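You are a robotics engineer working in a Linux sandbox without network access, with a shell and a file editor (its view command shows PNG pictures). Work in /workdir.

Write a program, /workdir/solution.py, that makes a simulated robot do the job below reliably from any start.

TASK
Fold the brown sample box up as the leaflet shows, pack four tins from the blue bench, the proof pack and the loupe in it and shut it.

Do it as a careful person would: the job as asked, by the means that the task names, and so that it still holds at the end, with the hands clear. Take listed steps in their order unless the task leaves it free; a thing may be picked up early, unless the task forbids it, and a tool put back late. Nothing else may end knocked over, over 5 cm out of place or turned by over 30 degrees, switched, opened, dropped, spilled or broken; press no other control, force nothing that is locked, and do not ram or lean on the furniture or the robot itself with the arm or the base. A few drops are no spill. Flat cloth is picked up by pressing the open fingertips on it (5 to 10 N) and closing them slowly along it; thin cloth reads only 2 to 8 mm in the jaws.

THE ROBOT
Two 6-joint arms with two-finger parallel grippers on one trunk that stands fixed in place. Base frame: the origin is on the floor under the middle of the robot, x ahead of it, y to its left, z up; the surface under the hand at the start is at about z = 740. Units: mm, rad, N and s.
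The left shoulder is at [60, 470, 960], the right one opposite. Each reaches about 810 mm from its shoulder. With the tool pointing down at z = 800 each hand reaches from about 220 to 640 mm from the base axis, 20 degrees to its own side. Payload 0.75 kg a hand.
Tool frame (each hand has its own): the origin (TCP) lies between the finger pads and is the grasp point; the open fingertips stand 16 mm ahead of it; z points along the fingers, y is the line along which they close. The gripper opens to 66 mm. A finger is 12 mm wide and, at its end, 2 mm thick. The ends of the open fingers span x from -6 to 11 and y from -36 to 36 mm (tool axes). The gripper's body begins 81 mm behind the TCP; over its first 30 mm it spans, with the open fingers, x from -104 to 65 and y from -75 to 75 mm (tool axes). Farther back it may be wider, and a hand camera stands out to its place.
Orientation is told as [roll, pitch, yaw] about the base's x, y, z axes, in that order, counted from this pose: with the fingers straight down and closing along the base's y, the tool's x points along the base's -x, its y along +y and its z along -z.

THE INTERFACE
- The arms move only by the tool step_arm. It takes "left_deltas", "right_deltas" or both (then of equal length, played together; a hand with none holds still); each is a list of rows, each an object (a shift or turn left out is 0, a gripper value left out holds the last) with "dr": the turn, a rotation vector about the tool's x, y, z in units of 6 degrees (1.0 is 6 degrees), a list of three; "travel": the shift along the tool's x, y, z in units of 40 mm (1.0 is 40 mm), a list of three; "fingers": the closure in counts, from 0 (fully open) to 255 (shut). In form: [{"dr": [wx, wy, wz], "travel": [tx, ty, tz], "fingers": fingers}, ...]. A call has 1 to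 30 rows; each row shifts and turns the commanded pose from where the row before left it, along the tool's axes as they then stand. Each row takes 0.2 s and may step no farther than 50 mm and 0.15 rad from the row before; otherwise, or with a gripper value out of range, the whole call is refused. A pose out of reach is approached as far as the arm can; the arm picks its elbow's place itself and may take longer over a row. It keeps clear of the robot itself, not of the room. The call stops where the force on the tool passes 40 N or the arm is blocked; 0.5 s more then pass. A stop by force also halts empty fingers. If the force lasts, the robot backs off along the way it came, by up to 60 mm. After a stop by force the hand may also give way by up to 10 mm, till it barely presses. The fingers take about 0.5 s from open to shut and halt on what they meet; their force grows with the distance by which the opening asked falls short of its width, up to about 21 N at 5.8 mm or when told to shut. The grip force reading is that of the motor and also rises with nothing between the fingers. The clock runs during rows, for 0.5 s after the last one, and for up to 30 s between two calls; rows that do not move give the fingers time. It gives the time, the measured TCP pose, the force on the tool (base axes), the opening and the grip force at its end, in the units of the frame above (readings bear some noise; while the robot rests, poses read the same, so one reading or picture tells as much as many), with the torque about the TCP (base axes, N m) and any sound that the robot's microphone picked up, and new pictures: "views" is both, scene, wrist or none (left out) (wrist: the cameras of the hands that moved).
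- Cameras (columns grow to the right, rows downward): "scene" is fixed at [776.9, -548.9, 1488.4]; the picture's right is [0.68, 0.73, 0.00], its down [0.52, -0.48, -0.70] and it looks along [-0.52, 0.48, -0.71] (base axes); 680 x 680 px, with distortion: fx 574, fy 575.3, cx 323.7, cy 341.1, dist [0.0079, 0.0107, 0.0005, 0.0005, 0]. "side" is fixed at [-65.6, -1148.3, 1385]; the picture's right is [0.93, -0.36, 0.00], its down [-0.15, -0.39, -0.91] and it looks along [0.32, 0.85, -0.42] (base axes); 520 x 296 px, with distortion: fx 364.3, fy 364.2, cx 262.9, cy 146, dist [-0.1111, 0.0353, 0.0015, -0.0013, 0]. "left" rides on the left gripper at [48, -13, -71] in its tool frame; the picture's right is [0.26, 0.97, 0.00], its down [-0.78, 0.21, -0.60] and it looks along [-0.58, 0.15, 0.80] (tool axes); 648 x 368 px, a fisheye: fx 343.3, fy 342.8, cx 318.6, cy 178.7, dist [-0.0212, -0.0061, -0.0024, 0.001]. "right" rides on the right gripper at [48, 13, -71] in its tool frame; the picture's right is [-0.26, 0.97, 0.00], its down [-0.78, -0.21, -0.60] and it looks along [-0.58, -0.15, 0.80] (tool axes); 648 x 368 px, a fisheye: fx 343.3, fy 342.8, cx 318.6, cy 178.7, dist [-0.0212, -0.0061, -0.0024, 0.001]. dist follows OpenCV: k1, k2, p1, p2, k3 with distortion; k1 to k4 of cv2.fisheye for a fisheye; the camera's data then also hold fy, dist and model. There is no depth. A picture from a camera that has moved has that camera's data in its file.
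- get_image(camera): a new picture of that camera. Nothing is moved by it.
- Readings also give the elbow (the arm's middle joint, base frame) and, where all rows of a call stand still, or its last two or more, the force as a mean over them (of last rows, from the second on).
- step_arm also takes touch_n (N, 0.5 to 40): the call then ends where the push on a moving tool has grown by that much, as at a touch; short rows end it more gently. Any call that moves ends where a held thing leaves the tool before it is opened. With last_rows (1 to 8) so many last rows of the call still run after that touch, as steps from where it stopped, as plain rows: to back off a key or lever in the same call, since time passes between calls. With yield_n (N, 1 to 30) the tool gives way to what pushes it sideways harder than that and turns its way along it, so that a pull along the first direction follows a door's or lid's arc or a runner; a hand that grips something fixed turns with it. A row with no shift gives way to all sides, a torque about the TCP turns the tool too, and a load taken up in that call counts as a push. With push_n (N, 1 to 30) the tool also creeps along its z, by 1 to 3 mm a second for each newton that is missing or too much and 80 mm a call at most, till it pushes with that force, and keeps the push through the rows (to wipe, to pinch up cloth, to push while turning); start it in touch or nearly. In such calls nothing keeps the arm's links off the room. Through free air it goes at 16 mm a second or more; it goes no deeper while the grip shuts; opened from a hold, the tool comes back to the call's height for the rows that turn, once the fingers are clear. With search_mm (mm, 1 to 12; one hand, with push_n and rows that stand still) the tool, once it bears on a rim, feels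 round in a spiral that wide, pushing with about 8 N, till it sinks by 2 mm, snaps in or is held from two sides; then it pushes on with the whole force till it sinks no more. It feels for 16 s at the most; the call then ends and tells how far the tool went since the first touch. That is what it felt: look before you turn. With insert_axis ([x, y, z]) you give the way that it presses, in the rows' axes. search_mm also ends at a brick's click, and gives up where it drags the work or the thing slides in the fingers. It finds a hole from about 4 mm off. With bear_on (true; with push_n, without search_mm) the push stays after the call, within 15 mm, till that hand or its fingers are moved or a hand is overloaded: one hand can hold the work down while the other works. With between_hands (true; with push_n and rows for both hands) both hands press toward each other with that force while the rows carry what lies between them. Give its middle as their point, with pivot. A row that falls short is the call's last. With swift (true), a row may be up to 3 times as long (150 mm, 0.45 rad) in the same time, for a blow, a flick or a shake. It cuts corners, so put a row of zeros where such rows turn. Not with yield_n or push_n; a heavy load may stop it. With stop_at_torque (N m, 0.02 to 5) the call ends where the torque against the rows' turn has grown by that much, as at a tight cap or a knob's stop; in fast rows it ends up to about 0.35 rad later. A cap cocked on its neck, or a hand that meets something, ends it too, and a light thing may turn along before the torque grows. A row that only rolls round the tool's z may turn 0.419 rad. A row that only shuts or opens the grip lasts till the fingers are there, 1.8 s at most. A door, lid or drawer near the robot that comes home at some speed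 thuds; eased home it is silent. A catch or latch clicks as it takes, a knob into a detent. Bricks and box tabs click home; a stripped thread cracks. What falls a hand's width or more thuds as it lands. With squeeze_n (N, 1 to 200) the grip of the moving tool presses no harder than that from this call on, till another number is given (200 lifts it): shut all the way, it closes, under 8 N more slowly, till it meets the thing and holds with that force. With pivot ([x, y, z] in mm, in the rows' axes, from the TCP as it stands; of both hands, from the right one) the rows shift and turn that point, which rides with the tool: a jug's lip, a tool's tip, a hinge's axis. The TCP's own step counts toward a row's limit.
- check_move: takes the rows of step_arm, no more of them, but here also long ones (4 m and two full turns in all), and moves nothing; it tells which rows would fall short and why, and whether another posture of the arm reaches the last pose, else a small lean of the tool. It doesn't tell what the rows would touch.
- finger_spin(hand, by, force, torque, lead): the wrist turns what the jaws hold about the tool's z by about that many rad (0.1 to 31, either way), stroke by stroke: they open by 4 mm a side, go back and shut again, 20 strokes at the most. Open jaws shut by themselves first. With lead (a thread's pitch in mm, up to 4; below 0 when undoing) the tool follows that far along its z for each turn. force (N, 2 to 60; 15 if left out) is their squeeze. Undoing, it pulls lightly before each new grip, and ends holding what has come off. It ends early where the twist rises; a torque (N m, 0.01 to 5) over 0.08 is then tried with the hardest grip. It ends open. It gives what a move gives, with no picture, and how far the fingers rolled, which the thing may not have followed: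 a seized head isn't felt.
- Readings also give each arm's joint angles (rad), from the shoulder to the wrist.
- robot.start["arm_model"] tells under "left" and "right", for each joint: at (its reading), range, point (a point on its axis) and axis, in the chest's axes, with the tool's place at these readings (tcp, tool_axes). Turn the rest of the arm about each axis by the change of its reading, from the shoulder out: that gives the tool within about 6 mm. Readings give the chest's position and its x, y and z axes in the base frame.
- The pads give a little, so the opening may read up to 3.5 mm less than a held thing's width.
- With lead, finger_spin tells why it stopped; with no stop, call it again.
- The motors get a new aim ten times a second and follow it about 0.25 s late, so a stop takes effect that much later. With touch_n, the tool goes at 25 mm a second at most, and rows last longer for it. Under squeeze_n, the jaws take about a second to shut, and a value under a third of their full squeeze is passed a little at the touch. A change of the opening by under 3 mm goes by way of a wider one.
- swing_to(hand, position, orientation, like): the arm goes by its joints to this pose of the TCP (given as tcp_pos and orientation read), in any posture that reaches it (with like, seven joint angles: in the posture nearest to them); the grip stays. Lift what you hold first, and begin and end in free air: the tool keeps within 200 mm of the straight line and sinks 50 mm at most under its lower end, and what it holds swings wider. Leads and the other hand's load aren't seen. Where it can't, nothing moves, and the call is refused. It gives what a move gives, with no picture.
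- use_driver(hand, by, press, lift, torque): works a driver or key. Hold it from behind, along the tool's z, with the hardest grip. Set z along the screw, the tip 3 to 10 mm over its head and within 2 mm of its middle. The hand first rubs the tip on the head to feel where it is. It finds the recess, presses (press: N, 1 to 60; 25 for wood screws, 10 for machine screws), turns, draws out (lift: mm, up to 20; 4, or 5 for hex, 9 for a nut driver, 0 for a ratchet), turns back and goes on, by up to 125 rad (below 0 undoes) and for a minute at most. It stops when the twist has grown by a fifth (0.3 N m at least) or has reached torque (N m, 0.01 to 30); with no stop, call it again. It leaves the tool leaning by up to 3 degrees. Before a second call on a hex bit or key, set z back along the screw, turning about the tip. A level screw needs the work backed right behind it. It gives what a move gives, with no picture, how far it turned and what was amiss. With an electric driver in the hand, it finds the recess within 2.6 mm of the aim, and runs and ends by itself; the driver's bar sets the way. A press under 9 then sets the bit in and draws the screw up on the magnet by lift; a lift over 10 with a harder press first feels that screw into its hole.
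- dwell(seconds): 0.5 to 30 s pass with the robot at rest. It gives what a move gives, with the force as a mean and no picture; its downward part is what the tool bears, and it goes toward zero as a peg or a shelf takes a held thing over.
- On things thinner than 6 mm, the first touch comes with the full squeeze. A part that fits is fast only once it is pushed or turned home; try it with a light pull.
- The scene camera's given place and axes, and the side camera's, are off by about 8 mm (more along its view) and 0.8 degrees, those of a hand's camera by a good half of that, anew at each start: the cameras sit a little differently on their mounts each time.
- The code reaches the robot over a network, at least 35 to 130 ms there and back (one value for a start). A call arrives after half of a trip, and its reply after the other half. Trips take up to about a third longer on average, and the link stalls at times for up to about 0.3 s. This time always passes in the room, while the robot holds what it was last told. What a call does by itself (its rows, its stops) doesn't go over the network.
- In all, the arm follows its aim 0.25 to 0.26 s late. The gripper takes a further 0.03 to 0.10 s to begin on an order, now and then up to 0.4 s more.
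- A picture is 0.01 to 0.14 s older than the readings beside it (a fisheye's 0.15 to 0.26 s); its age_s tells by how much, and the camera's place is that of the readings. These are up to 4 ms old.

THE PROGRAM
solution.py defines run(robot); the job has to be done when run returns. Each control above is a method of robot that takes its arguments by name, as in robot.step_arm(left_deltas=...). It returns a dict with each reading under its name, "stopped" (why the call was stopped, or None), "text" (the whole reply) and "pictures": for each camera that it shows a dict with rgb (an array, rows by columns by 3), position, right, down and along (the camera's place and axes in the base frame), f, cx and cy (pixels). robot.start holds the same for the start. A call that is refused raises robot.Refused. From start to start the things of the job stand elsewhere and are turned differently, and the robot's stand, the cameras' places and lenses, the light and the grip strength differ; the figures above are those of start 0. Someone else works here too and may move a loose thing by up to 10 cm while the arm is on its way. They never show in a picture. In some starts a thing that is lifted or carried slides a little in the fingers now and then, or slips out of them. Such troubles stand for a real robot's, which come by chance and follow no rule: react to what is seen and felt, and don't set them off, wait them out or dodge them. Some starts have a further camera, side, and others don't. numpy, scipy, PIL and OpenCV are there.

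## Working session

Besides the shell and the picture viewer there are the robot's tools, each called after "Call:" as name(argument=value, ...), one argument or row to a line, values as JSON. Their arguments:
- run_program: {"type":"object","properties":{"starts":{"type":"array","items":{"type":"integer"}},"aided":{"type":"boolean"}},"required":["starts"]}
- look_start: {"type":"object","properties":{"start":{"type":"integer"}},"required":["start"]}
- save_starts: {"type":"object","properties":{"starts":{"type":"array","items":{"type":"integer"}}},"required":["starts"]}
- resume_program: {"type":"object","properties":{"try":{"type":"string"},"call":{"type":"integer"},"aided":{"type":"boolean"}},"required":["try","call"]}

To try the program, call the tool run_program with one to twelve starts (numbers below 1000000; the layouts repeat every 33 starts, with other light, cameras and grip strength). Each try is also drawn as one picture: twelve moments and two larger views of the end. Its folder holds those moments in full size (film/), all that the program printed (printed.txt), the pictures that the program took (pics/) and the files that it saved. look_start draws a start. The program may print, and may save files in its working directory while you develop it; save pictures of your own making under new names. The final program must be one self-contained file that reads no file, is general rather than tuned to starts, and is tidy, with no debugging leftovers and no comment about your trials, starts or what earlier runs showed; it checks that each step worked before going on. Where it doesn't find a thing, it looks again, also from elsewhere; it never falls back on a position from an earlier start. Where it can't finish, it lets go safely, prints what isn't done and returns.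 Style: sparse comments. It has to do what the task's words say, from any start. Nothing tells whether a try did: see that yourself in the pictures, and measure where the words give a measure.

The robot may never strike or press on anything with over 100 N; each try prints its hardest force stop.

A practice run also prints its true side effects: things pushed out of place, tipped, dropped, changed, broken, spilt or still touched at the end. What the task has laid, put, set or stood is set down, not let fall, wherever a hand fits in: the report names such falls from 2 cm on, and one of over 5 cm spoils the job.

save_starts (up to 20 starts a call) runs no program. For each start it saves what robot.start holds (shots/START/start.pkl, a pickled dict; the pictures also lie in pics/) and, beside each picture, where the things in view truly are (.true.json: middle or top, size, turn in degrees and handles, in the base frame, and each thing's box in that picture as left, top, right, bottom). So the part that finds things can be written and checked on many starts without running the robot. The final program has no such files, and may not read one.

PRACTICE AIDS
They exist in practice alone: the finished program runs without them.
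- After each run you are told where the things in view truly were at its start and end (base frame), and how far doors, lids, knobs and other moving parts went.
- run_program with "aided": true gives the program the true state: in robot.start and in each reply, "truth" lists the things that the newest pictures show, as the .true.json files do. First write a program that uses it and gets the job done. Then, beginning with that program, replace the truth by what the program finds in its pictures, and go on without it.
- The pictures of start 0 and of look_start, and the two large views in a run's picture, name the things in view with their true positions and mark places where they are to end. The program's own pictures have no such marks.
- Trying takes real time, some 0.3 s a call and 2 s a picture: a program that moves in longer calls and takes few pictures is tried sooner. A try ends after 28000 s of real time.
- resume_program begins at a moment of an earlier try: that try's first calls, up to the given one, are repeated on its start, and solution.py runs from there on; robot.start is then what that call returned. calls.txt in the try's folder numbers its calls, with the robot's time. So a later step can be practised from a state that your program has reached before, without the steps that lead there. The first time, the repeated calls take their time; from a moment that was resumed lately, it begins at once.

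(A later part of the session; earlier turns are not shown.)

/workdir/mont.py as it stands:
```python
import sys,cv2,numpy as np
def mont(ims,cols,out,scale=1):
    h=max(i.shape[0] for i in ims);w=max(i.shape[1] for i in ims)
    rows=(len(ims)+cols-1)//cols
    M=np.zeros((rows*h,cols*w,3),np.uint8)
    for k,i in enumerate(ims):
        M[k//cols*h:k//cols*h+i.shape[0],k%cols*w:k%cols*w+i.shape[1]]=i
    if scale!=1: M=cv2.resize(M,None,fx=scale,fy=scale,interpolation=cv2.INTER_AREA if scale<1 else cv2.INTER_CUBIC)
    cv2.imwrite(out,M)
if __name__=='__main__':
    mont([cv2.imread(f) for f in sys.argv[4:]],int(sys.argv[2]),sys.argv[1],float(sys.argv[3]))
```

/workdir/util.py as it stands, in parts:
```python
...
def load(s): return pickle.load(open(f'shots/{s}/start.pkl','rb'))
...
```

View /workdir/view/a.png

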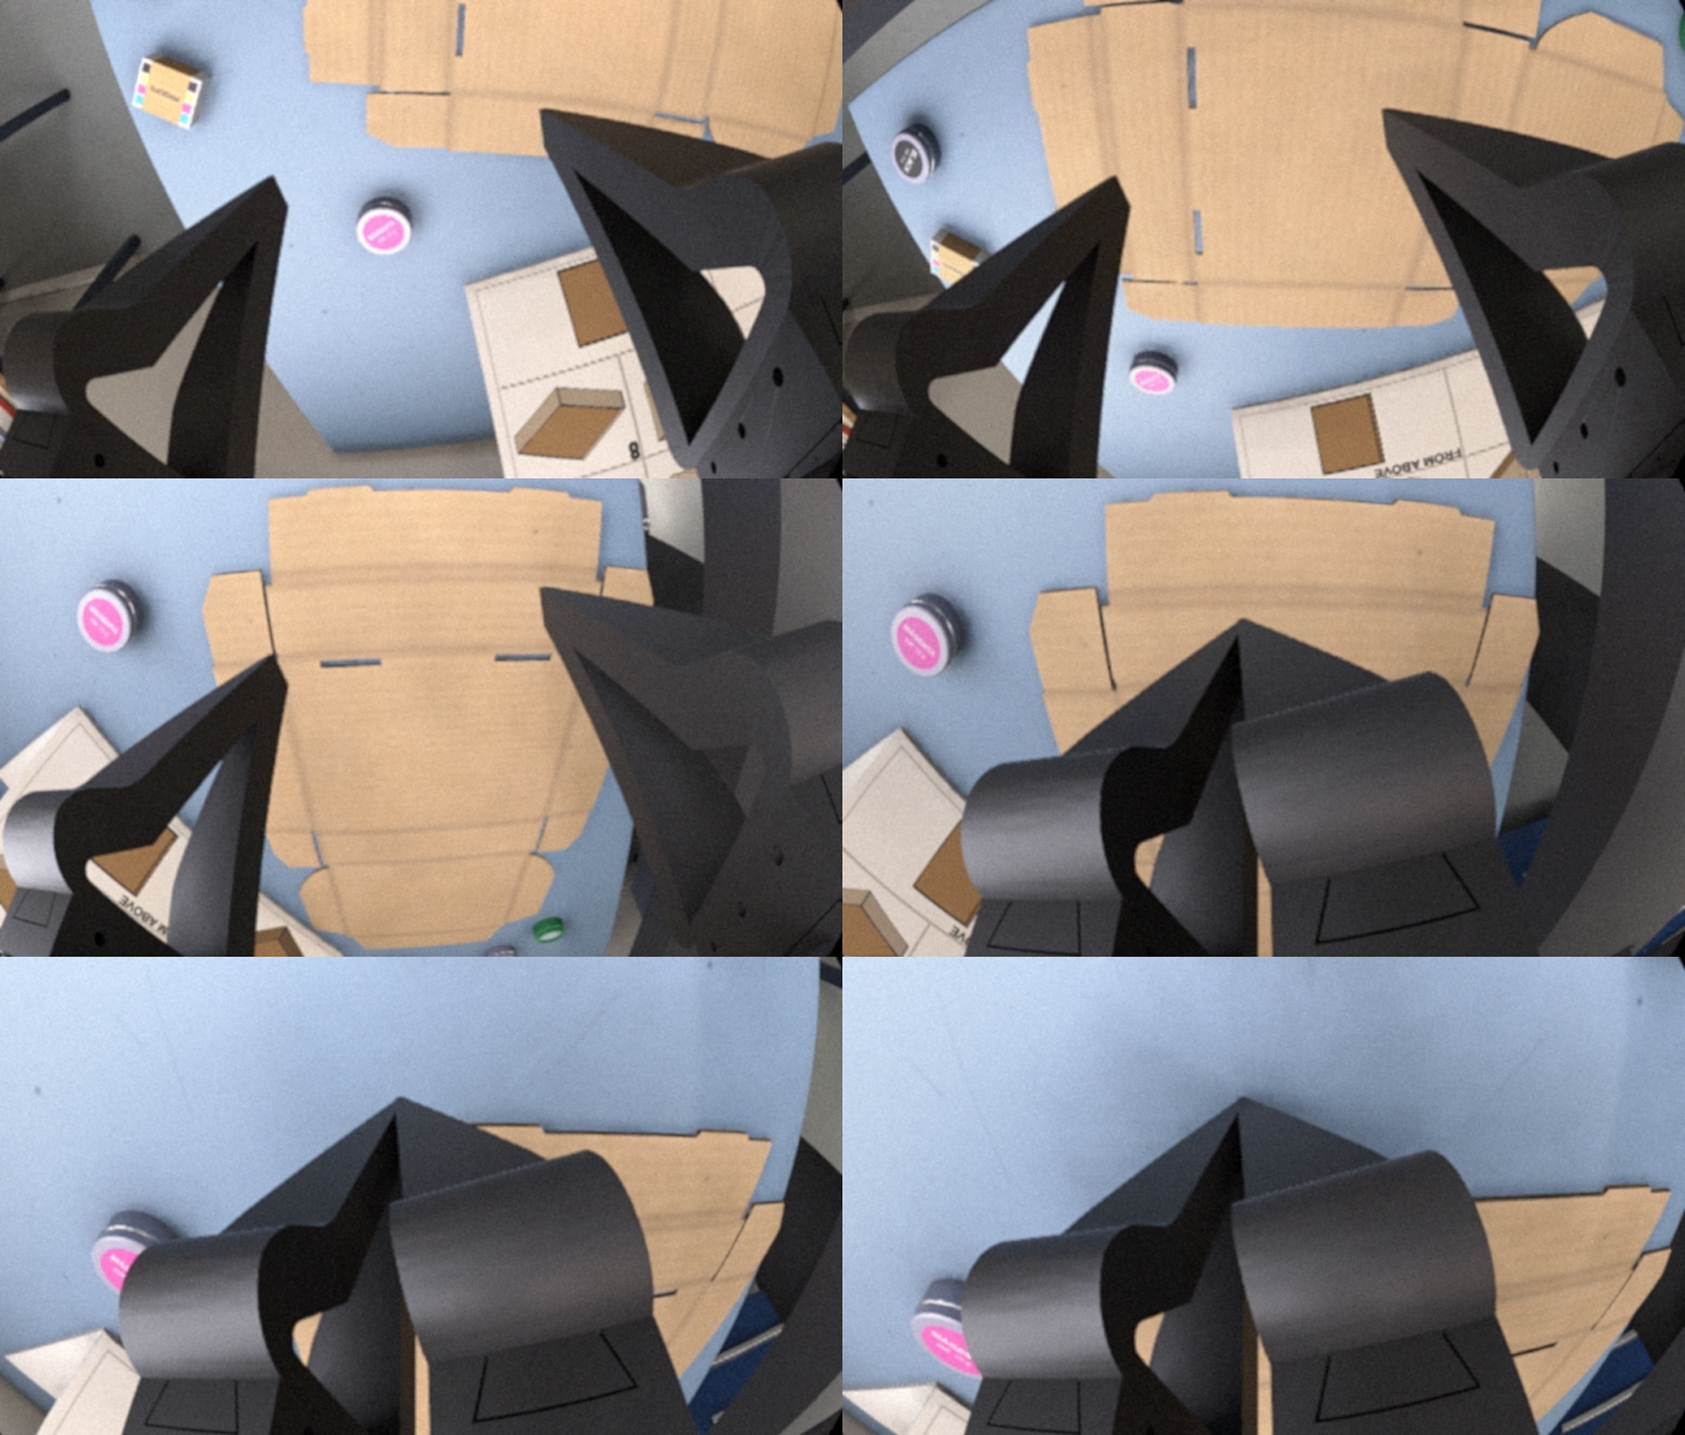

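```bash
cd /workdir; mkdir -p src exp; cat > src/kin.py <<'E'
import numpy as np
import cv2
from scipy.optimize import least_squares
from scipy.spatial.transform import Rotation as Rot

HANDS = ('left', 'right')
SIGN = {'left': -1.0, 'right': 1.0}
DOWN = np.diag([-1.0, 1.0, -1.0])
X, Y, Z = np.eye(3)
UPPER, BEND, FORE, PALM = 305.9, 0.1965, 300.0, 199.8
Q_LOW = np.array([-3.05, -1.81, 0.04, -3.05, -1.83, -3.05])
Q_HIGH = np.array([3.05, 1.22, 3.10, 3.05, 2.19, 3.05])


def unit(v):
    v = np.asarray(v, float)
    return v / (np.linalg.norm(v, axis=-1, keepdims=True) + 1e-12)


def rot(vec):
    return cv2.Rodrigues(np.asarray(vec, float))[0]


def rotvec(m):
    return Rot.from_matrix(m).as_rotvec()


def wrap(a):
    return (a + np.pi) % (2 * np.pi) - np.pi


def shoulder(hand):
    return np.array([60.0, -470.0 * SIGN[hand], 960.0])


def chain(hand, q):
    """TCP position and axes, and each joint's point and axis."""
    s = SIGN[hand]
    o = shoulder(hand)
    a = rot(Z * s * q[0])
    elbow = o + a @ rot(Y * (q[1] + BEND)) @ Z * UPPER
    b = a @ rot(Y * (q[1] + q[2]))
    wrist = elbow + b @ Z * FORE
    c = b @ rot(Z * s * q[3])
    d = c @ rot(Y * q[4])
    points = np.array([o, o, elbow, wrist, wrist, wrist])
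    axes = np.array([Z * s, a @ Y, a @ Y, b @ Z * s, c @ Y, d @ Z * s])
    return wrist + d @ Z * PALM, d @ rot(Z * s * q[5]), points, axes


def inverse(hand, p, R, near=None):
    """Joint angles for a TCP pose, or None where it is out of reach."""
    s = SIGN[hand]
    w = p - R[:, 2] * PALM - shoulder(hand)
    r, dist = np.hypot(w[0], w[1]), np.linalg.norm(w)
    c = (dist ** 2 - UPPER ** 2 - FORE ** 2) / (2 * UPPER * FORE)
    if abs(c) >= 1:
        return None
    turn, knee = np.arctan2(w[1], w[0]), np.arccos(c)
    lean = np.arctan2(r, w[2]) - np.arctan2(FORE * np.sin(knee), UPPER + FORE * c)
    m = (rot(Z * turn) @ rot(Y * (lean + knee))).T @ R
    roll, spin = np.arctan2(m[1, 2], m[0, 2]), np.arctan2(m[2, 1], -m[2, 0])
    q = np.array([s * turn, lean - BEND, knee + BEND, s * roll, np.arccos(np.clip(m[2, 2], -1, 1)), s * spin])
    if near is not None:
        flipped = np.r_[q[:3], wrap(q[3] + np.pi), -q[4], wrap(q[5] + np.pi)]
        if np.abs(flipped - near).sum() < np.abs(q - near).sum():
            return flipped
    return q
E
cat > exp/bot0.py <<'E'
import pickle
def rpy(o): return Rot.from_euler('xyz',o).as_matrix()@DOWN
def aim(az,tilt,spin):
    # fingers lean by tilt towards azimuth az; spin 0: camera on the underside/behind
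    return rot(Z*np.radians(az))@rot(-Y*np.radians(tilt))@DOWN@rot(Z*np.radians(spin))
class Bot:
    def __init__(s,robot):
        s.r=robot; s.last=robot.start; s.log=[]
        s.cmd={h:s.pose(h) for h in('left','right')}
    def pose(s,h): return np.array(s.last[h+'_tcp_pos']),rpy(s.last[h+'_orientation'])
    def go(s,h,p,R=None,f=None,step=30,hold=0,show=True,tip=(0,0,0),**kw):
        p0,Ra=s.cmd[h]
        if R is None: R=Ra
        p=np.array(p,float)-R@np.array(tip)
        w=rotvec(Ra.T@R)
        n=int(max(1,np.ceil(np.linalg.norm(p-p0)/step),np.ceil(np.linalg.norm(w)/.14)))
        n=min(n,30-hold)
        rows=[]
        for i in range(n):
            Ri=Ra@rot(w*i/n)
            row=dict(dr=(w/n/np.radians(6)).tolist(),travel=(Ri.T@(p-p0)/n/40).tolist())
            if f is not None: row['fingers']=f
            rows.append(row)
        rows+=[dict(travel=[0,0,0])]*hold
        s.last=s.r.step_arm(**{h+'_deltas':rows},**kw)
        s.cmd[h]=(p,R)
        q,Q=s.pose(h)
        if s.last['stopped']:
            d=unit(p-p0); s.cmd[h]=(p0+d*((q-p0)@d),R)
        if show or s.last['stopped']: print(len(s.log)+1,h,'tip',(q+Q@np.array(tip)).round(1),'err',(q-p).round(1),'F',s.last[h+'_ft_force'],(s.last['stopped'] or '')[:70],s.last[h+'_opening'],s.angles())
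        s.log.append((h,p,R,s.last))
    def angles(s):
        o={t['name'][17:]:t['now'] for t in s.last.get('truth',[]) if abs(t.get('now',0))>0.5}
        b=[(t['centre'],t['yaw']) for t in s.last.get('truth',[]) if t['name']=='brown sample box']
        return b,o
    def save(s): pickle.dump(s.log,open('log.pkl','wb'))
E
cat > exp/e2.py <<'E'
def run(robot):
    b=Bot(robot)
    rng=np.random.default_rng(1)
    c=np.array([t['centre'] for t in robot.start['truth'] if t['name']=='brown sample box'][0])
    park={'left':[300,400,1020],'right':[300,-400,1020]}
    b.go('left',park['left'],DOWN,show=False)
    for h in('right','left'):
        s=SIGN[h];k=0
        while k<22:
            R=aim(s*rng.uniform(10,110),rng.uniform(0,50),rng.uniform(-110,110))
            look=R@np.array([-.4,0,.92])
            if look[2]>-.55: continue
            tgt=c+[rng.uniform(-40,40),rng.uniform(-40,120),0]
            p=tgt-look*rng.uniform(90,200)/-look[2]
            q=inverse(h,p,R)
            if q is None or (q<Q_LOW+.1).any() or (q>Q_HIGH-.1).any() or q[4]<.25 or abs(q[3])>1.3 or p[0]<260 or p[0]>480: continue
            b.go(h,p,R,hold=2,views='wrist',show=False);k+=1
        b.go(h,park[h],DOWN,show=False)
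    b.go('right',[380,-80,950],aim(90,0,0),f=255,show=False)
    b.go('left',[380,110,1000],aim(-90,55,0),hold=2,views='wrist',show=False)
    for sp in(45,90,135,180):
        b.go('right',[380,-80,950],aim(90,0,sp),hold=2,show=False)
        b.go('left',[380,110,1000],views='wrist',show=False)
    b.save()
E
cat src/kin.py exp/bot0.py exp/e2.py > solution.py
python3 - <<'E'
exec(open('src/kin.py').read());exec(open('exp/bot0.py').read())
np.set_printoptions(suppress=True,linewidth=150)
for h,p,R,l in pickle.load(open('runs/003_start0/log.pkl','rb')):
    q=np.delete(l[h+'_joint angles'],2);qi=inverse(h,np.array(l[h+'_tcp_pos']),rpy(l[h+'_orientation']))
    print(h,((qi-q)*1000).round(),((qi-inverse(h,p,R))*1000).round(1))
E
```

```text
right [ 0. -2.  2. -0. -3.  3.] [-0.1 -0.5  0.6 -1.9 -1.3  1.9]
right [ 0. -2.  2. -0. -3.  3.] [-0.1 -0.5  0.6 -1.9 -1.3  1.9]
right [ 0.  0. -2. -0.  2.  1.] [ 1.1 -5.9 -6.6 -3.2  8.6 -0. ]
right [-0. -0. -0.  0. -0.  1.] [ 0.7 -6.5 -4.5 -2.5  1.4 -0.6]
right [ 0. -1.  1.  0. -1.  1.] [ 0.9 -6.5 -3.6 -2.5  0.6 -0.5]
right [ 1. -2.  2. -1. -1.  1.] [ 1.4 -7.6 -6.6 -3.   2.4  0.2]
right [ 1. -0.  1. -2. -1.  2.] [ 1.6 -8.1 -8.2 -3.7  3.8  0.5]
right [ 0. -1.  0. -1. -1.  1.] [ 1.2 -8.2 -8.4 -3.2  6.3  0.1]
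right [ 1. -1.  1. -2. -1.  2.] [ 1.4 -8.6 -7.9 -3.7  3.9  0.4]
right [ 0. -1.  1. -2. -1.  1.] [  1.2 -10.4  -4.8  -3.7   2.7   0.3]
right [ 0. -0.  0. -2.  0.  1.] [ 1.2 -8.8 -6.9 -3.7  3.2  0.3]
right [-0. -1.  1. -0. -0.  1.] [ 0.7 -7.5  2.  -2.4 -5.4 -0.6]
right [-0. -0. -1. -1. -0.  1.] [ 0.8 -4.8  4.4 -2.9 -6.4 -0.3]
right [ 0.  0. -1. -1.  1.  2.] [ 1.2 -2.3  6.6 -3.3 -1.8  1.2]
right [ 0. -0.  1. -1. -0.  2.] [ 1.  -1.  10.2 -2.8 -4.5  0.8]
right [-0. -1.  1. -0. -0.  1.] [ 0.8  0.4 11.6 -2.5 -3.7 -0.6]
right [ 0. -1.  1. -0.  0.  1.] [ 1.2  2.1  9.1 -2.5 -2.8 -0.1]
left [ 1.  0. -0. -1.  2.  2.] [-1.2  7.  -6.   2.4  2.3 -1.7]
right [-0. -1.  2. -0.  0.  1.] [ 0.6 -9.8 -0.6 -5.4 -0.7 -2.2]
right [-1.  0.  1.  1. -1. -1.] [  3.2  18.6 -12.3  -1.9   6.3   5.2]
right [ 1. -2.  1. -1. -0.  1.] [  2.9  -5.8 -16.8  -6.2  11.2   5.7]
right [-1. -1.  3.  3. -1. -1.] [ 4.6 -9.1  5.6  1.2  7.6  2.7]
right [ 0.  0.  1.  2. -0. -0.] [  2.2 -28.3  -1.4   1.6  27.   -1.1]
right [-0.  1.  0.  3. -0. -2.] [  1.8 -28.2  -1.6   3.   29.   -2.6]
right [ 1.  1. -0.  0. -1.  2.] [ 3.7  2.2 -7.2  2.2 25.2 -0.6]
```

Call:
run_program(
  starts=[24],
  aided=true,
)

```text
start 24: the program ran to its end; ended at 145 s after 57 calls; force stops 0; side effects: none; picture: runs/004_start24/film.png
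truly, at the start (base frame, mm): brown sample box middle [358.0, -62.0, 741.0], turned -2.0 degrees; tin middle [462.0, -279.0, 749.0], turned -76.0 degrees; brown sample box inside top [358.0, -60.0, 743.0], turned -2.0 degrees; tin middle [549.0, -331.0, 749.0], turned 8.0 degrees; tin middle [270.0, 390.0, 749.0], turned 169.0 degrees; tin middle [610.0, 250.0, 749.0], turned -110.0 degrees; proof pack middle [386.0, -320.0, 749.0], turned 150.0 degrees; loupe middle [537.0, 337.0, 749.0], turned 175.0 degrees; brown sample box inner wall middle [353.0, -217.0, 741.0], turned to 0.0 degrees (shut 90.0, open 0.0); brown sample box wall top middle [354.0, -192.0, 741.0], turned to -0.0 degrees (shut 90.0, open 0.0); brown sample box front wall middle [355.0, -166.0, 741.0], turned to -0.0 degrees (shut 90.0, open 0.0); brown sample box lid middle [363.0, 141.0, 741.0], turned to 0.0 degrees (shut 90.0, open 0.0); brown sample box left lid wing middle [254.0, 147.0, 741.0], turned to 0.0 degrees (shut 90.0, open 0.0); brown sample box back wall middle [360.0, 42.0, 741.0], turned to -0.0 degrees (shut 90.0, open 0.0); brown sample box right front ear middle [474.0, -172.0, 741.0], turned to -0.0 degrees (shut 90.0, open 0.0); brown sample box left back ear middle [242.0, 45.0, 741.0], turned to 0.0 degrees (shut 90.0, open 0.0)
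truly, at the end (base frame, mm): brown sample box middle [358.0, -62.0, 741.0], turned -2.0 degrees; tin middle [462.0, -279.0, 749.0], turned -76.0 degrees; brown sample box inside top [358.0, -60.0, 743.0], turned -2.0 degrees; tin middle [549.0, -331.0, 749.0], turned 8.0 degrees; tin middle [270.0, 390.0, 749.0], turned 169.0 degrees; tin middle [610.0, 250.0, 749.0], turned -110.0 degrees; proof pack middle [386.0, -320.0, 749.0], turned 150.0 degrees; loupe middle [537.0, 337.0, 749.0], turned 175.0 degrees; brown sample box left back ear middle [242.0, 45.0, 741.0], turned to 0.0 degrees (shut 90.0, open 0.0); brown sample box left side middle [238.0, -59.0, 741.0], turned to 0.0 degrees (shut 90.0, open 0.0); brown sample box left lid wing middle [254.0, 147.0, 741.0], turned to 0.0 degrees (shut 90.0, open 0.0); brown sample box back wall middle [360.0, 42.0, 741.0], turned to -0.0 degrees (shut 90.0, open 0.0); brown sample box front wall middle [355.0, -166.0, 741.0], turned to -0.0 degrees (shut 90.0, open 0.0); brown sample box lid middle [363.0, 141.0, 741.0], turned to 0.0 degrees (shut 90.0, open 0.0); brown sample box right side middle [477.0, -65.0, 741.0], turned to 0.0 degrees (shut 90.0, open 0.0); brown sample box wall top middle [354.0, -192.0, 741.0], turned to -0.0 degrees (shut 90.0, open 0.0)
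truly, parts that move: brown sample box inner wall turns from 90 (shut) to 0 (open) degrees: 0 at the start, 0 to 0 on the way, 0 at the end; brown sample box wall top turns from 90 (shut) to 0 (open) degrees: -0 at the start, -0 to -0 on the way, -0 at the end; brown sample box front wall turns from 90 (shut) to 0 (open) degrees: -0 at the start, -0 to -0 on the way, -0 at the end; brown sample box lid turns from 90 (shut) to 0 (open) degrees: 0 at the start, 0 to 0 on the way, 0 at the end; brown sample box left lid wing turns from 90 (shut) to 0 (open) degrees: 0 at the start, 0 to 0 on the way, 0 at the end; brown sample box back wall turns from 90 (shut) to 0 (open) degrees: -0 at the start, -0 to -0 on the way, -0 at the end; brown sample box right front ear turns from 90 (shut) to 0 (open) degrees: -0 at the start, -0 to -0 on the way, -0 at the end; brown sample box left back ear turns from 90 (shut) to 0 (open) degrees: 0 at the start, 0 to 0 on the way, 0 at the end
```

```bash
cd /workdir; cat runs/004_start24/printed.txt | cut -c1-200; python3 mont.py view/a.png 2 1.2 $(ls runs/004_start24/pics/*_left.png | tail -5)
```

```text
(no output)
```

View /workdir/view/a.png

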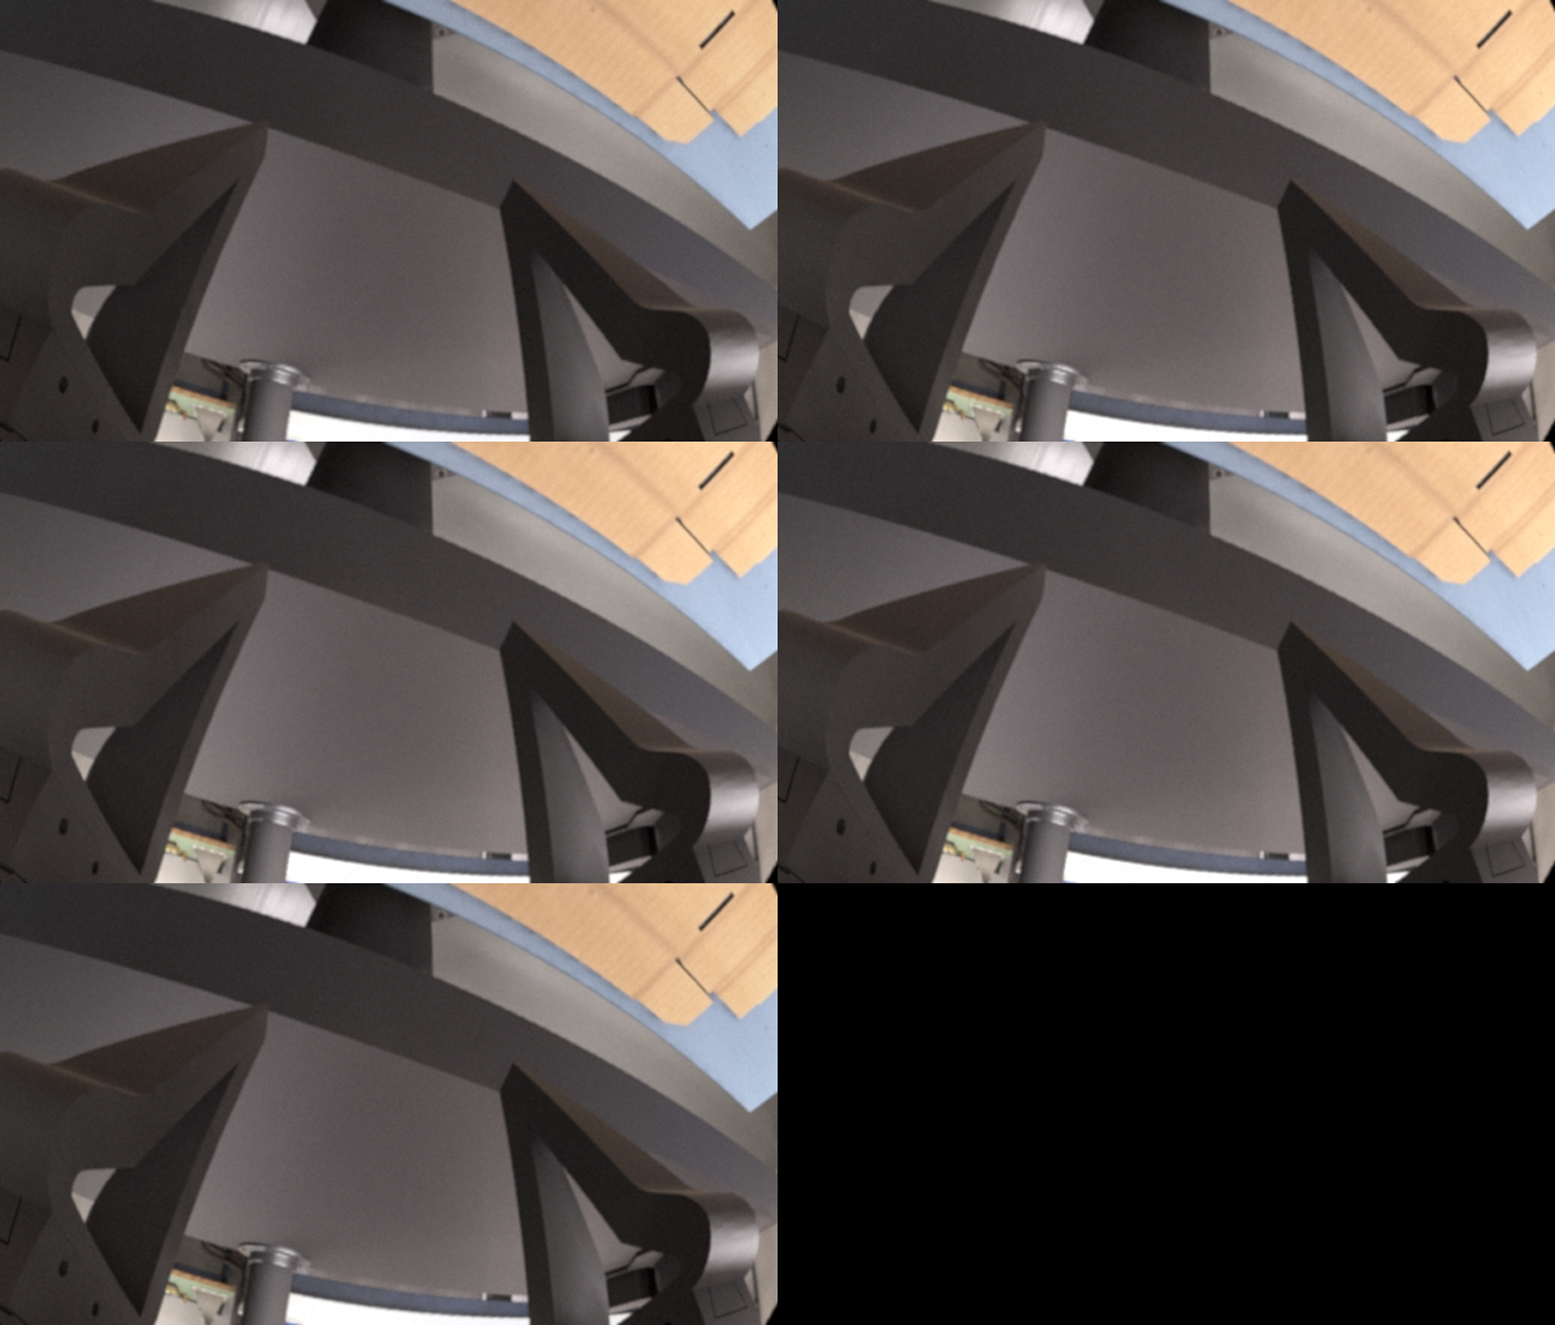

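```bash
cd /workdir; python3 - <<'E'
exec(open('src/kin.py').read());exec(open('exp/bot0.py').read())
np.set_printoptions(suppress=True,linewidth=150)
L=pickle.load(open('runs/004_start24/log.pkl','rb'))
std=set(L[0][3].keys())
for i,(h,p,R,l) in enumerate(L):
    q=np.delete(l[h+'_joint angles'],2);e=np.array(l[h+'_tcp_pos'])-p
    ex={k:l[k] for k in l if k not in std and 'allow' not in k}
    if np.linalg.norm(e)>9 or ex or i%8==0: print(i,h,q.round(2),e.round(),ex,l['text'].split('\n')[-1][:200] if 'chest axes' not in l['text'].split('\n')[-1] else '')
E
```

```text
0 left [ 0.28 -0.34  2.06  0.01  1.44  0.28] [ 1. -1. -0.] {} 
1 right [ 0.82  0.21  1.92  0.35  0.78 -0.82] [ 3. -0.  5.] {'left_mean force': [6.36, -2.54, 1.91], 'right_mean force': [1.22, 0.91, 4.03]} 
2 right [ 0.91  0.18  1.87  0.    0.99 -0.43] [ 1. -3. -7.] {'left_mean force': [6.33, -2.59, 1.66], 'right_mean force': [0.81, -0.03, -5.72]} 
3 right [ 1.17  0.57  1.36 -0.27  0.85  2.49] [ 1. -2.  0.] {'left_mean force': [4.94, -1.86, 1.26], 'right_mean force': [-4.8, -12.01, -0.27]} 
4 right [ 1.07  0.52  1.4  -0.06  1.11  2.24] [ 0.  1. -8.] {'left_mean force': [4.56, -1.64, 0.93], 'right_mean force': [6.9, 12.59, -2.75]} 
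5 right [ 1.08  0.85  0.89 -0.01  1.4   1.  ] [ 2. -2.  1.] {'left_mean force': [4.34, -1.68, 0.83], 'right_mean force': [-7.85, -14.68, -0.31]} 
6 right [ 0.7   0.07  1.98  0.39  0.94 -0.91] [ 1.  1. -2.] {'left_mean force': [3.68, -1.5, 0.55], 'right_mean force': [6.39, 6.28, -2.38]} 
7 right [ 0.76 -0.52  2.7  -0.34  0.31 -0.67] [1. 2. 1.] {'left_mean force': [3.92, -1.35, 0.42], 'right_mean force': [4.94, 3.94, 0.55]} 
8 right [ 0.99  0.13  2.1  -0.29  0.64  0.03] [ 0. -3.  1.] {'left_mean force': [3.24, -1.29, 0.28], 'right_mean force': [-3.67, -6.57, -0.19]} 
9 right [ 0.31  0.05  2.11  0.71  0.84 -1.84] [-2. -0.  1.] {'left_mean force': [3.11, -1.14, -0.1], 'right_mean force': [-7.05, -2.32, 0.07]} 
10 right [ 0.76  0.22  2.09  0.    0.36 -1.18] [-1. -2.  1.] {'left_mean force': [2.97, -1.22, 0.18], 'right_mean force': [-5.78, -4.95, 2.26]} 
11 right [ 1.12  0.45  1.6  -0.22  0.95  1.94] [ 2. -2.  1.] {'left_mean force': [2.59, -1.33, 0.2], 'right_mean force': [-4.74, -9.99, 0.19]} 
12 right [ 0.98  0.06  2.29 -0.18  0.41 -0.19] [ 1.  0. -3.] {'left_mean force': [1.8, -0.91, -0.2], 'right_mean force': [4.49, 8.15, -3.53]} 
13 right [ 1.14  0.3   1.68 -0.15  0.92  0.78] [ 2. -2.  1.] {'left_mean force': [1.86, -0.8, -0.07], 'right_mean force': [-3.9, -9.08, -0.87]} 
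14 right [0.86 0.39 1.91 0.67 0.5  0.42] [3. 2. 5.] {'left_mean force': [2.0, -0.43, -0.45], 'right_mean force': [1.3, 1.04, 4.09]} 
15 right [ 0.92  0.65  1.27  0.02  1.04 -1.52] [ 1. -2.  2.] {'left_mean force': [1.91, -0.53, -0.26], 'right_mean force': [-8.11, -11.32, 0.57]} 
16 right [ 0.6   0.56  1.52  0.49  0.83 -2.55] [ 2. -0. -8.] {'left_mean force': [1.54, -0.86, -0.18], 'right_mean force': [10.73, 7.27, -4.19]} 
17 right [0.99 0.43 1.7  0.07 0.94 0.19] [ 1. -3. -6.] {'left_mean force': [1.76, -0.83, -0.14], 'right_mean force': [-1.23, -2.75, -4.15]} 
18 right [0.97 0.43 1.59 0.26 0.87 1.  ] [ 2. -3.  1.] {'left_mean force': [1.23, -0.73, 0.26], 'right_mean force': [-5.62, -8.86, 0.83]} 
19 right [ 0.52  0.4   1.73  0.44  0.82 -2.36] [-0.  1.  3.] {'left_mean force': [0.9, -0.25, -0.45], 'right_mean force': [-7.34, -3.61, 1.07]} 
20 right [0.94 0.46 1.48 0.2  1.08 0.28] [ 2. -2.  2.] {'left_mean force': [0.81, -0.53, -0.02], 'right_mean force': [-6.46, -8.48, -0.79]} 
21 right [ 0.56 -0.18  2.4   0.58  0.73 -0.95] [3. 1. 0.] {'left_mean force': [0.69, -0.37, -0.19], 'right_mean force': [6.42, 5.1, -2.72]} 
22 right [ 1.11  0.59  1.44 -0.    0.98  1.67] [ 2. -1.  0.] {'left_mean force': [0.97, 0.06, -0.54], 'right_mean force': [-4.77, -9.9, 0.58]} 
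24 left [1.16 0.66 1.3  0.08 0.95 1.1 ] [1. 2. 1.] {'left_mean force': [-4.54, 10.52, 0.75], 'right_mean force': [1.55, 1.01, -4.17]} 
25 left [ 0.71  0.45  1.56  0.22  0.81 -2.28] [ -1.   1. -12.] {'left_mean force': [3.89, -3.35, -5.6], 'right_mean force': [2.22, 0.69, -3.17]} 
26 left [ 0.82  0.38  1.73  0.18  0.6  -3.06] [100.  42.  32.] {'left hand out of reach, approached as far as the arm can': 'row 7 (row 7: joint 6 at its end (1 is at the shoulder); short by 3.0 mm and 0.07 rad)'} 
27 left [ 0.82  0.38  1.73  0.18  0.61 -3.06] [101. 162.  -1.] {'left hand out of reach, approached as far as the arm can': 'row 1 (row 1: joint 6 at its end (1 is at the shoulder); short by 23.0 mm and 0.105 rad)'} 
28 left [ 0.88  0.38  2.02 -0.88  0.18 -2.62] [ 46. 185.  -8.] {'left_mean force': [-0.35, -0.25, 2.79], 'right_mean force': [1.95, 1.03, -2.34]} 
29 left [ 1.02  0.52  1.62 -0.29  0.81 -3.05] [ 53. 102.   1.] {'left_mean force': [-4.81, 7.2, 1.66], 'right_mean force': [2.31, 1.17, -1.85]} 
30 left [ 1.33  0.46  2.   -1.51  0.64 -2.08] [-5. -9. -2.] {'left_mean force': [2.34, -4.05, 3.8], 'right_mean force': [2.44, 1.22, -1.48]} 
31 left [ 1.46  0.31  1.83 -0.83  1.   -1.94] [-40. -29. -20.] {'left_mean force': [1.29, -2.73, -6.04], 'right_mean force': [2.28, 0.77, -1.16]} 
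32 left [ 1.15  0.25  1.91 -0.42  0.53 -3.05] [18. 47.  3.] {'left hand out of reach, approached as far as the arm can': 'row 6 (row 6: joint 6 at its end (1 is at the shoulder); short by 8.0 mm and 0.087 rad)'} 
33 left [ 1.2   0.25  1.92 -0.49  0.57 -3.05] [-58. -81. -31.] {'left hand out of reach, approached as far as the arm can': 'row 2 (row 2: joint 6 at its end (1 is at the shoulder); short by 14.0 mm and 0.14 rad)'} 
34 left [ 1.29  0.47  1.95 -1.06  0.66 -2.93] [-103.   13.  -35.] {'left hand out of reach, approached as far as the arm can': "row 5 (row 5: the arm would meet the robot's body; short by 14.0 mm and 0.087 rad)"} 
35 left [ 1.04  0.21  2.33 -1.84  0.08 -2.2 ] [-87. 102. -87.] {'left hand out of reach, approached as far as the arm can': "row 4 (row 4: the arm can't take that pose from this posture; short by 15.0 mm and 0.105 rad)"} 
36 left [ 1.13  0.35  2.31 -2.21  0.4  -1.93] [-72.  97. -74.] {'left_mean force': [-1.3, 5.4, 5.46], 'right_mean force': [1.93, 0.73, -0.66]} 
37 left [ 1.08  0.44  1.54 -0.34  0.74 -3.06] [  69. -128.   48.] {'left_mean force': [-4.69, 8.4, 0.24], 'right_mean force': [2.07, 0.61, -1.02]} 
38 left [ 1.19  0.44  1.75 -0.88  0.73 -2.2 ] [ 34. -62.   7.] {'left_mean force': [3.71, -8.05, -3.06], 'right_mean force': [1.45, 0.84, -0.88]} 
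39 left [ 0.8   0.21  2.27 -0.72  0.25 -1.09] [ 71. 264. -93.] {'left_mean force': [5.41, -5.92, -5.1], 'right_mean force': [1.75, 0.52, -0.34]} 
40 left [ 1.24  0.42  2.14 -1.28  0.68  1.17] [-118.   90.  -64.] {'left hand out of reach, approached as far as the arm can': "row 11 (row 11: the arm would meet the robot's body; short by 11.0 mm and 0.14 rad)"} 
41 left [ 0.84  0.51  1.6   0.08  0.66 -2.84] [113.  56. -21.] {'left_mean force': [-6.74, 7.46, 1.6], 'right_mean force': [1.33, 0.69, -0.43]} 
42 left [ 0.96  0.47  1.76 -0.2   0.52 -3.06] [ -9.  -4. -30.] {'left hand out of reach, approached as far as the arm can': 'row 5 (row 5: joint 6 at its end (1 is at the shoulder); short by 3.0 mm and 0.07 rad)'} 
43 left [ 0.96  0.47  1.76 -0.2   0.52 -3.06] [ 39.  -9. -58.] {'left hand out of reach, approached as far as the arm can': 'row 1 (row 1: joint 6 at its end (1 is at the shoulder); short by 18.0 mm and 0.122 rad)'} 
44 left [ 0.79  0.55  1.64  0.08  0.77 -1.75] [121.  78. -61.] {'left_mean force': [-7.33, 6.7, 2.04], 'right_mean force': [1.47, 0.71, -0.44]} 
45 left [ 1.01  0.65  1.23 -0.01  1.21 -3.06] [ -69. -169.  -47.] {'left hand out of reach, approached as far as the arm can': 'row 13 (row 13: joint 6 at its end (1 is at the shoulder); short by 9.0 mm and 0.14 rad)'} 
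46 left [ 0.96  0.26  1.29 -0.6   1.33 -0.46] [ 129. -265.   61.] {} 
48 left [ 1.09  0.55  1.39  0.26  1.37 -2.  ] [-155.  -68. -112.] {'left_mean force': [-5.25, 9.83, -0.15], 'right_mean force': [-7.88, -9.6, -2.38]} 
49 right [ 0.88  0.54  1.15 -0.01  1.45  0.09] [ 1. -1.  3.] {'left_mean force': [-5.18, 9.03, -0.14], 'right_mean force': [-4.3, -5.72, -0.51]} 
50 left [ 1.09  0.55  1.39  0.26  1.37 -2.  ] [-155.  -69. -112.] {'left_mean force': [-4.76, 8.79, -0.02], 'right_mean force': [-3.35, -4.42, 0.65]} 
51 right [ 0.88  0.54  1.15 -0.01  1.45  0.88] [ 1. -0.  3.] {'left_mean force': [-4.33, 7.59, 0.26], 'right_mean force': [-3.54, -5.08, 0.21]} 
52 left [ 1.09  0.55  1.39  0.26  1.37 -2.  ] [-155.  -69. -112.] {'left_mean force': [-3.55, 7.19, 0.33], 'right_mean force': [-3.12, -4.32, 0.62]} 
53 right [ 0.88  0.54  1.14 -0.01  1.45  1.66] [ 1. -0.  2.] {'left_mean force': [-3.44, 6.64, 0.48], 'right_mean force': [-6.32, -8.23, -2.18]} 
54 left [ 1.09  0.55  1.39  0.26  1.37 -2.  ] [-155.  -69. -112.] {'left_mean force': [-3.16, 6.33, 0.46], 'right_mean force': [-5.76, -7.92, -2.06]} 
55 right [ 0.89  0.54  1.14 -0.01  1.45  2.45] [ 1. -0.  2.] {'left_mean force': [-2.83, 5.77, 0.74], 'right_mean force': [-3.78, -4.86, -0.89]} 
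56 left [ 1.09  0.55  1.39  0.26  1.37 -2.  ] [-155.  -69. -112.] {'left_mean force': [-2.75, 5.13, 0.43], 'right_mean force': [-3.24, -4.32, -0.65]} 
```

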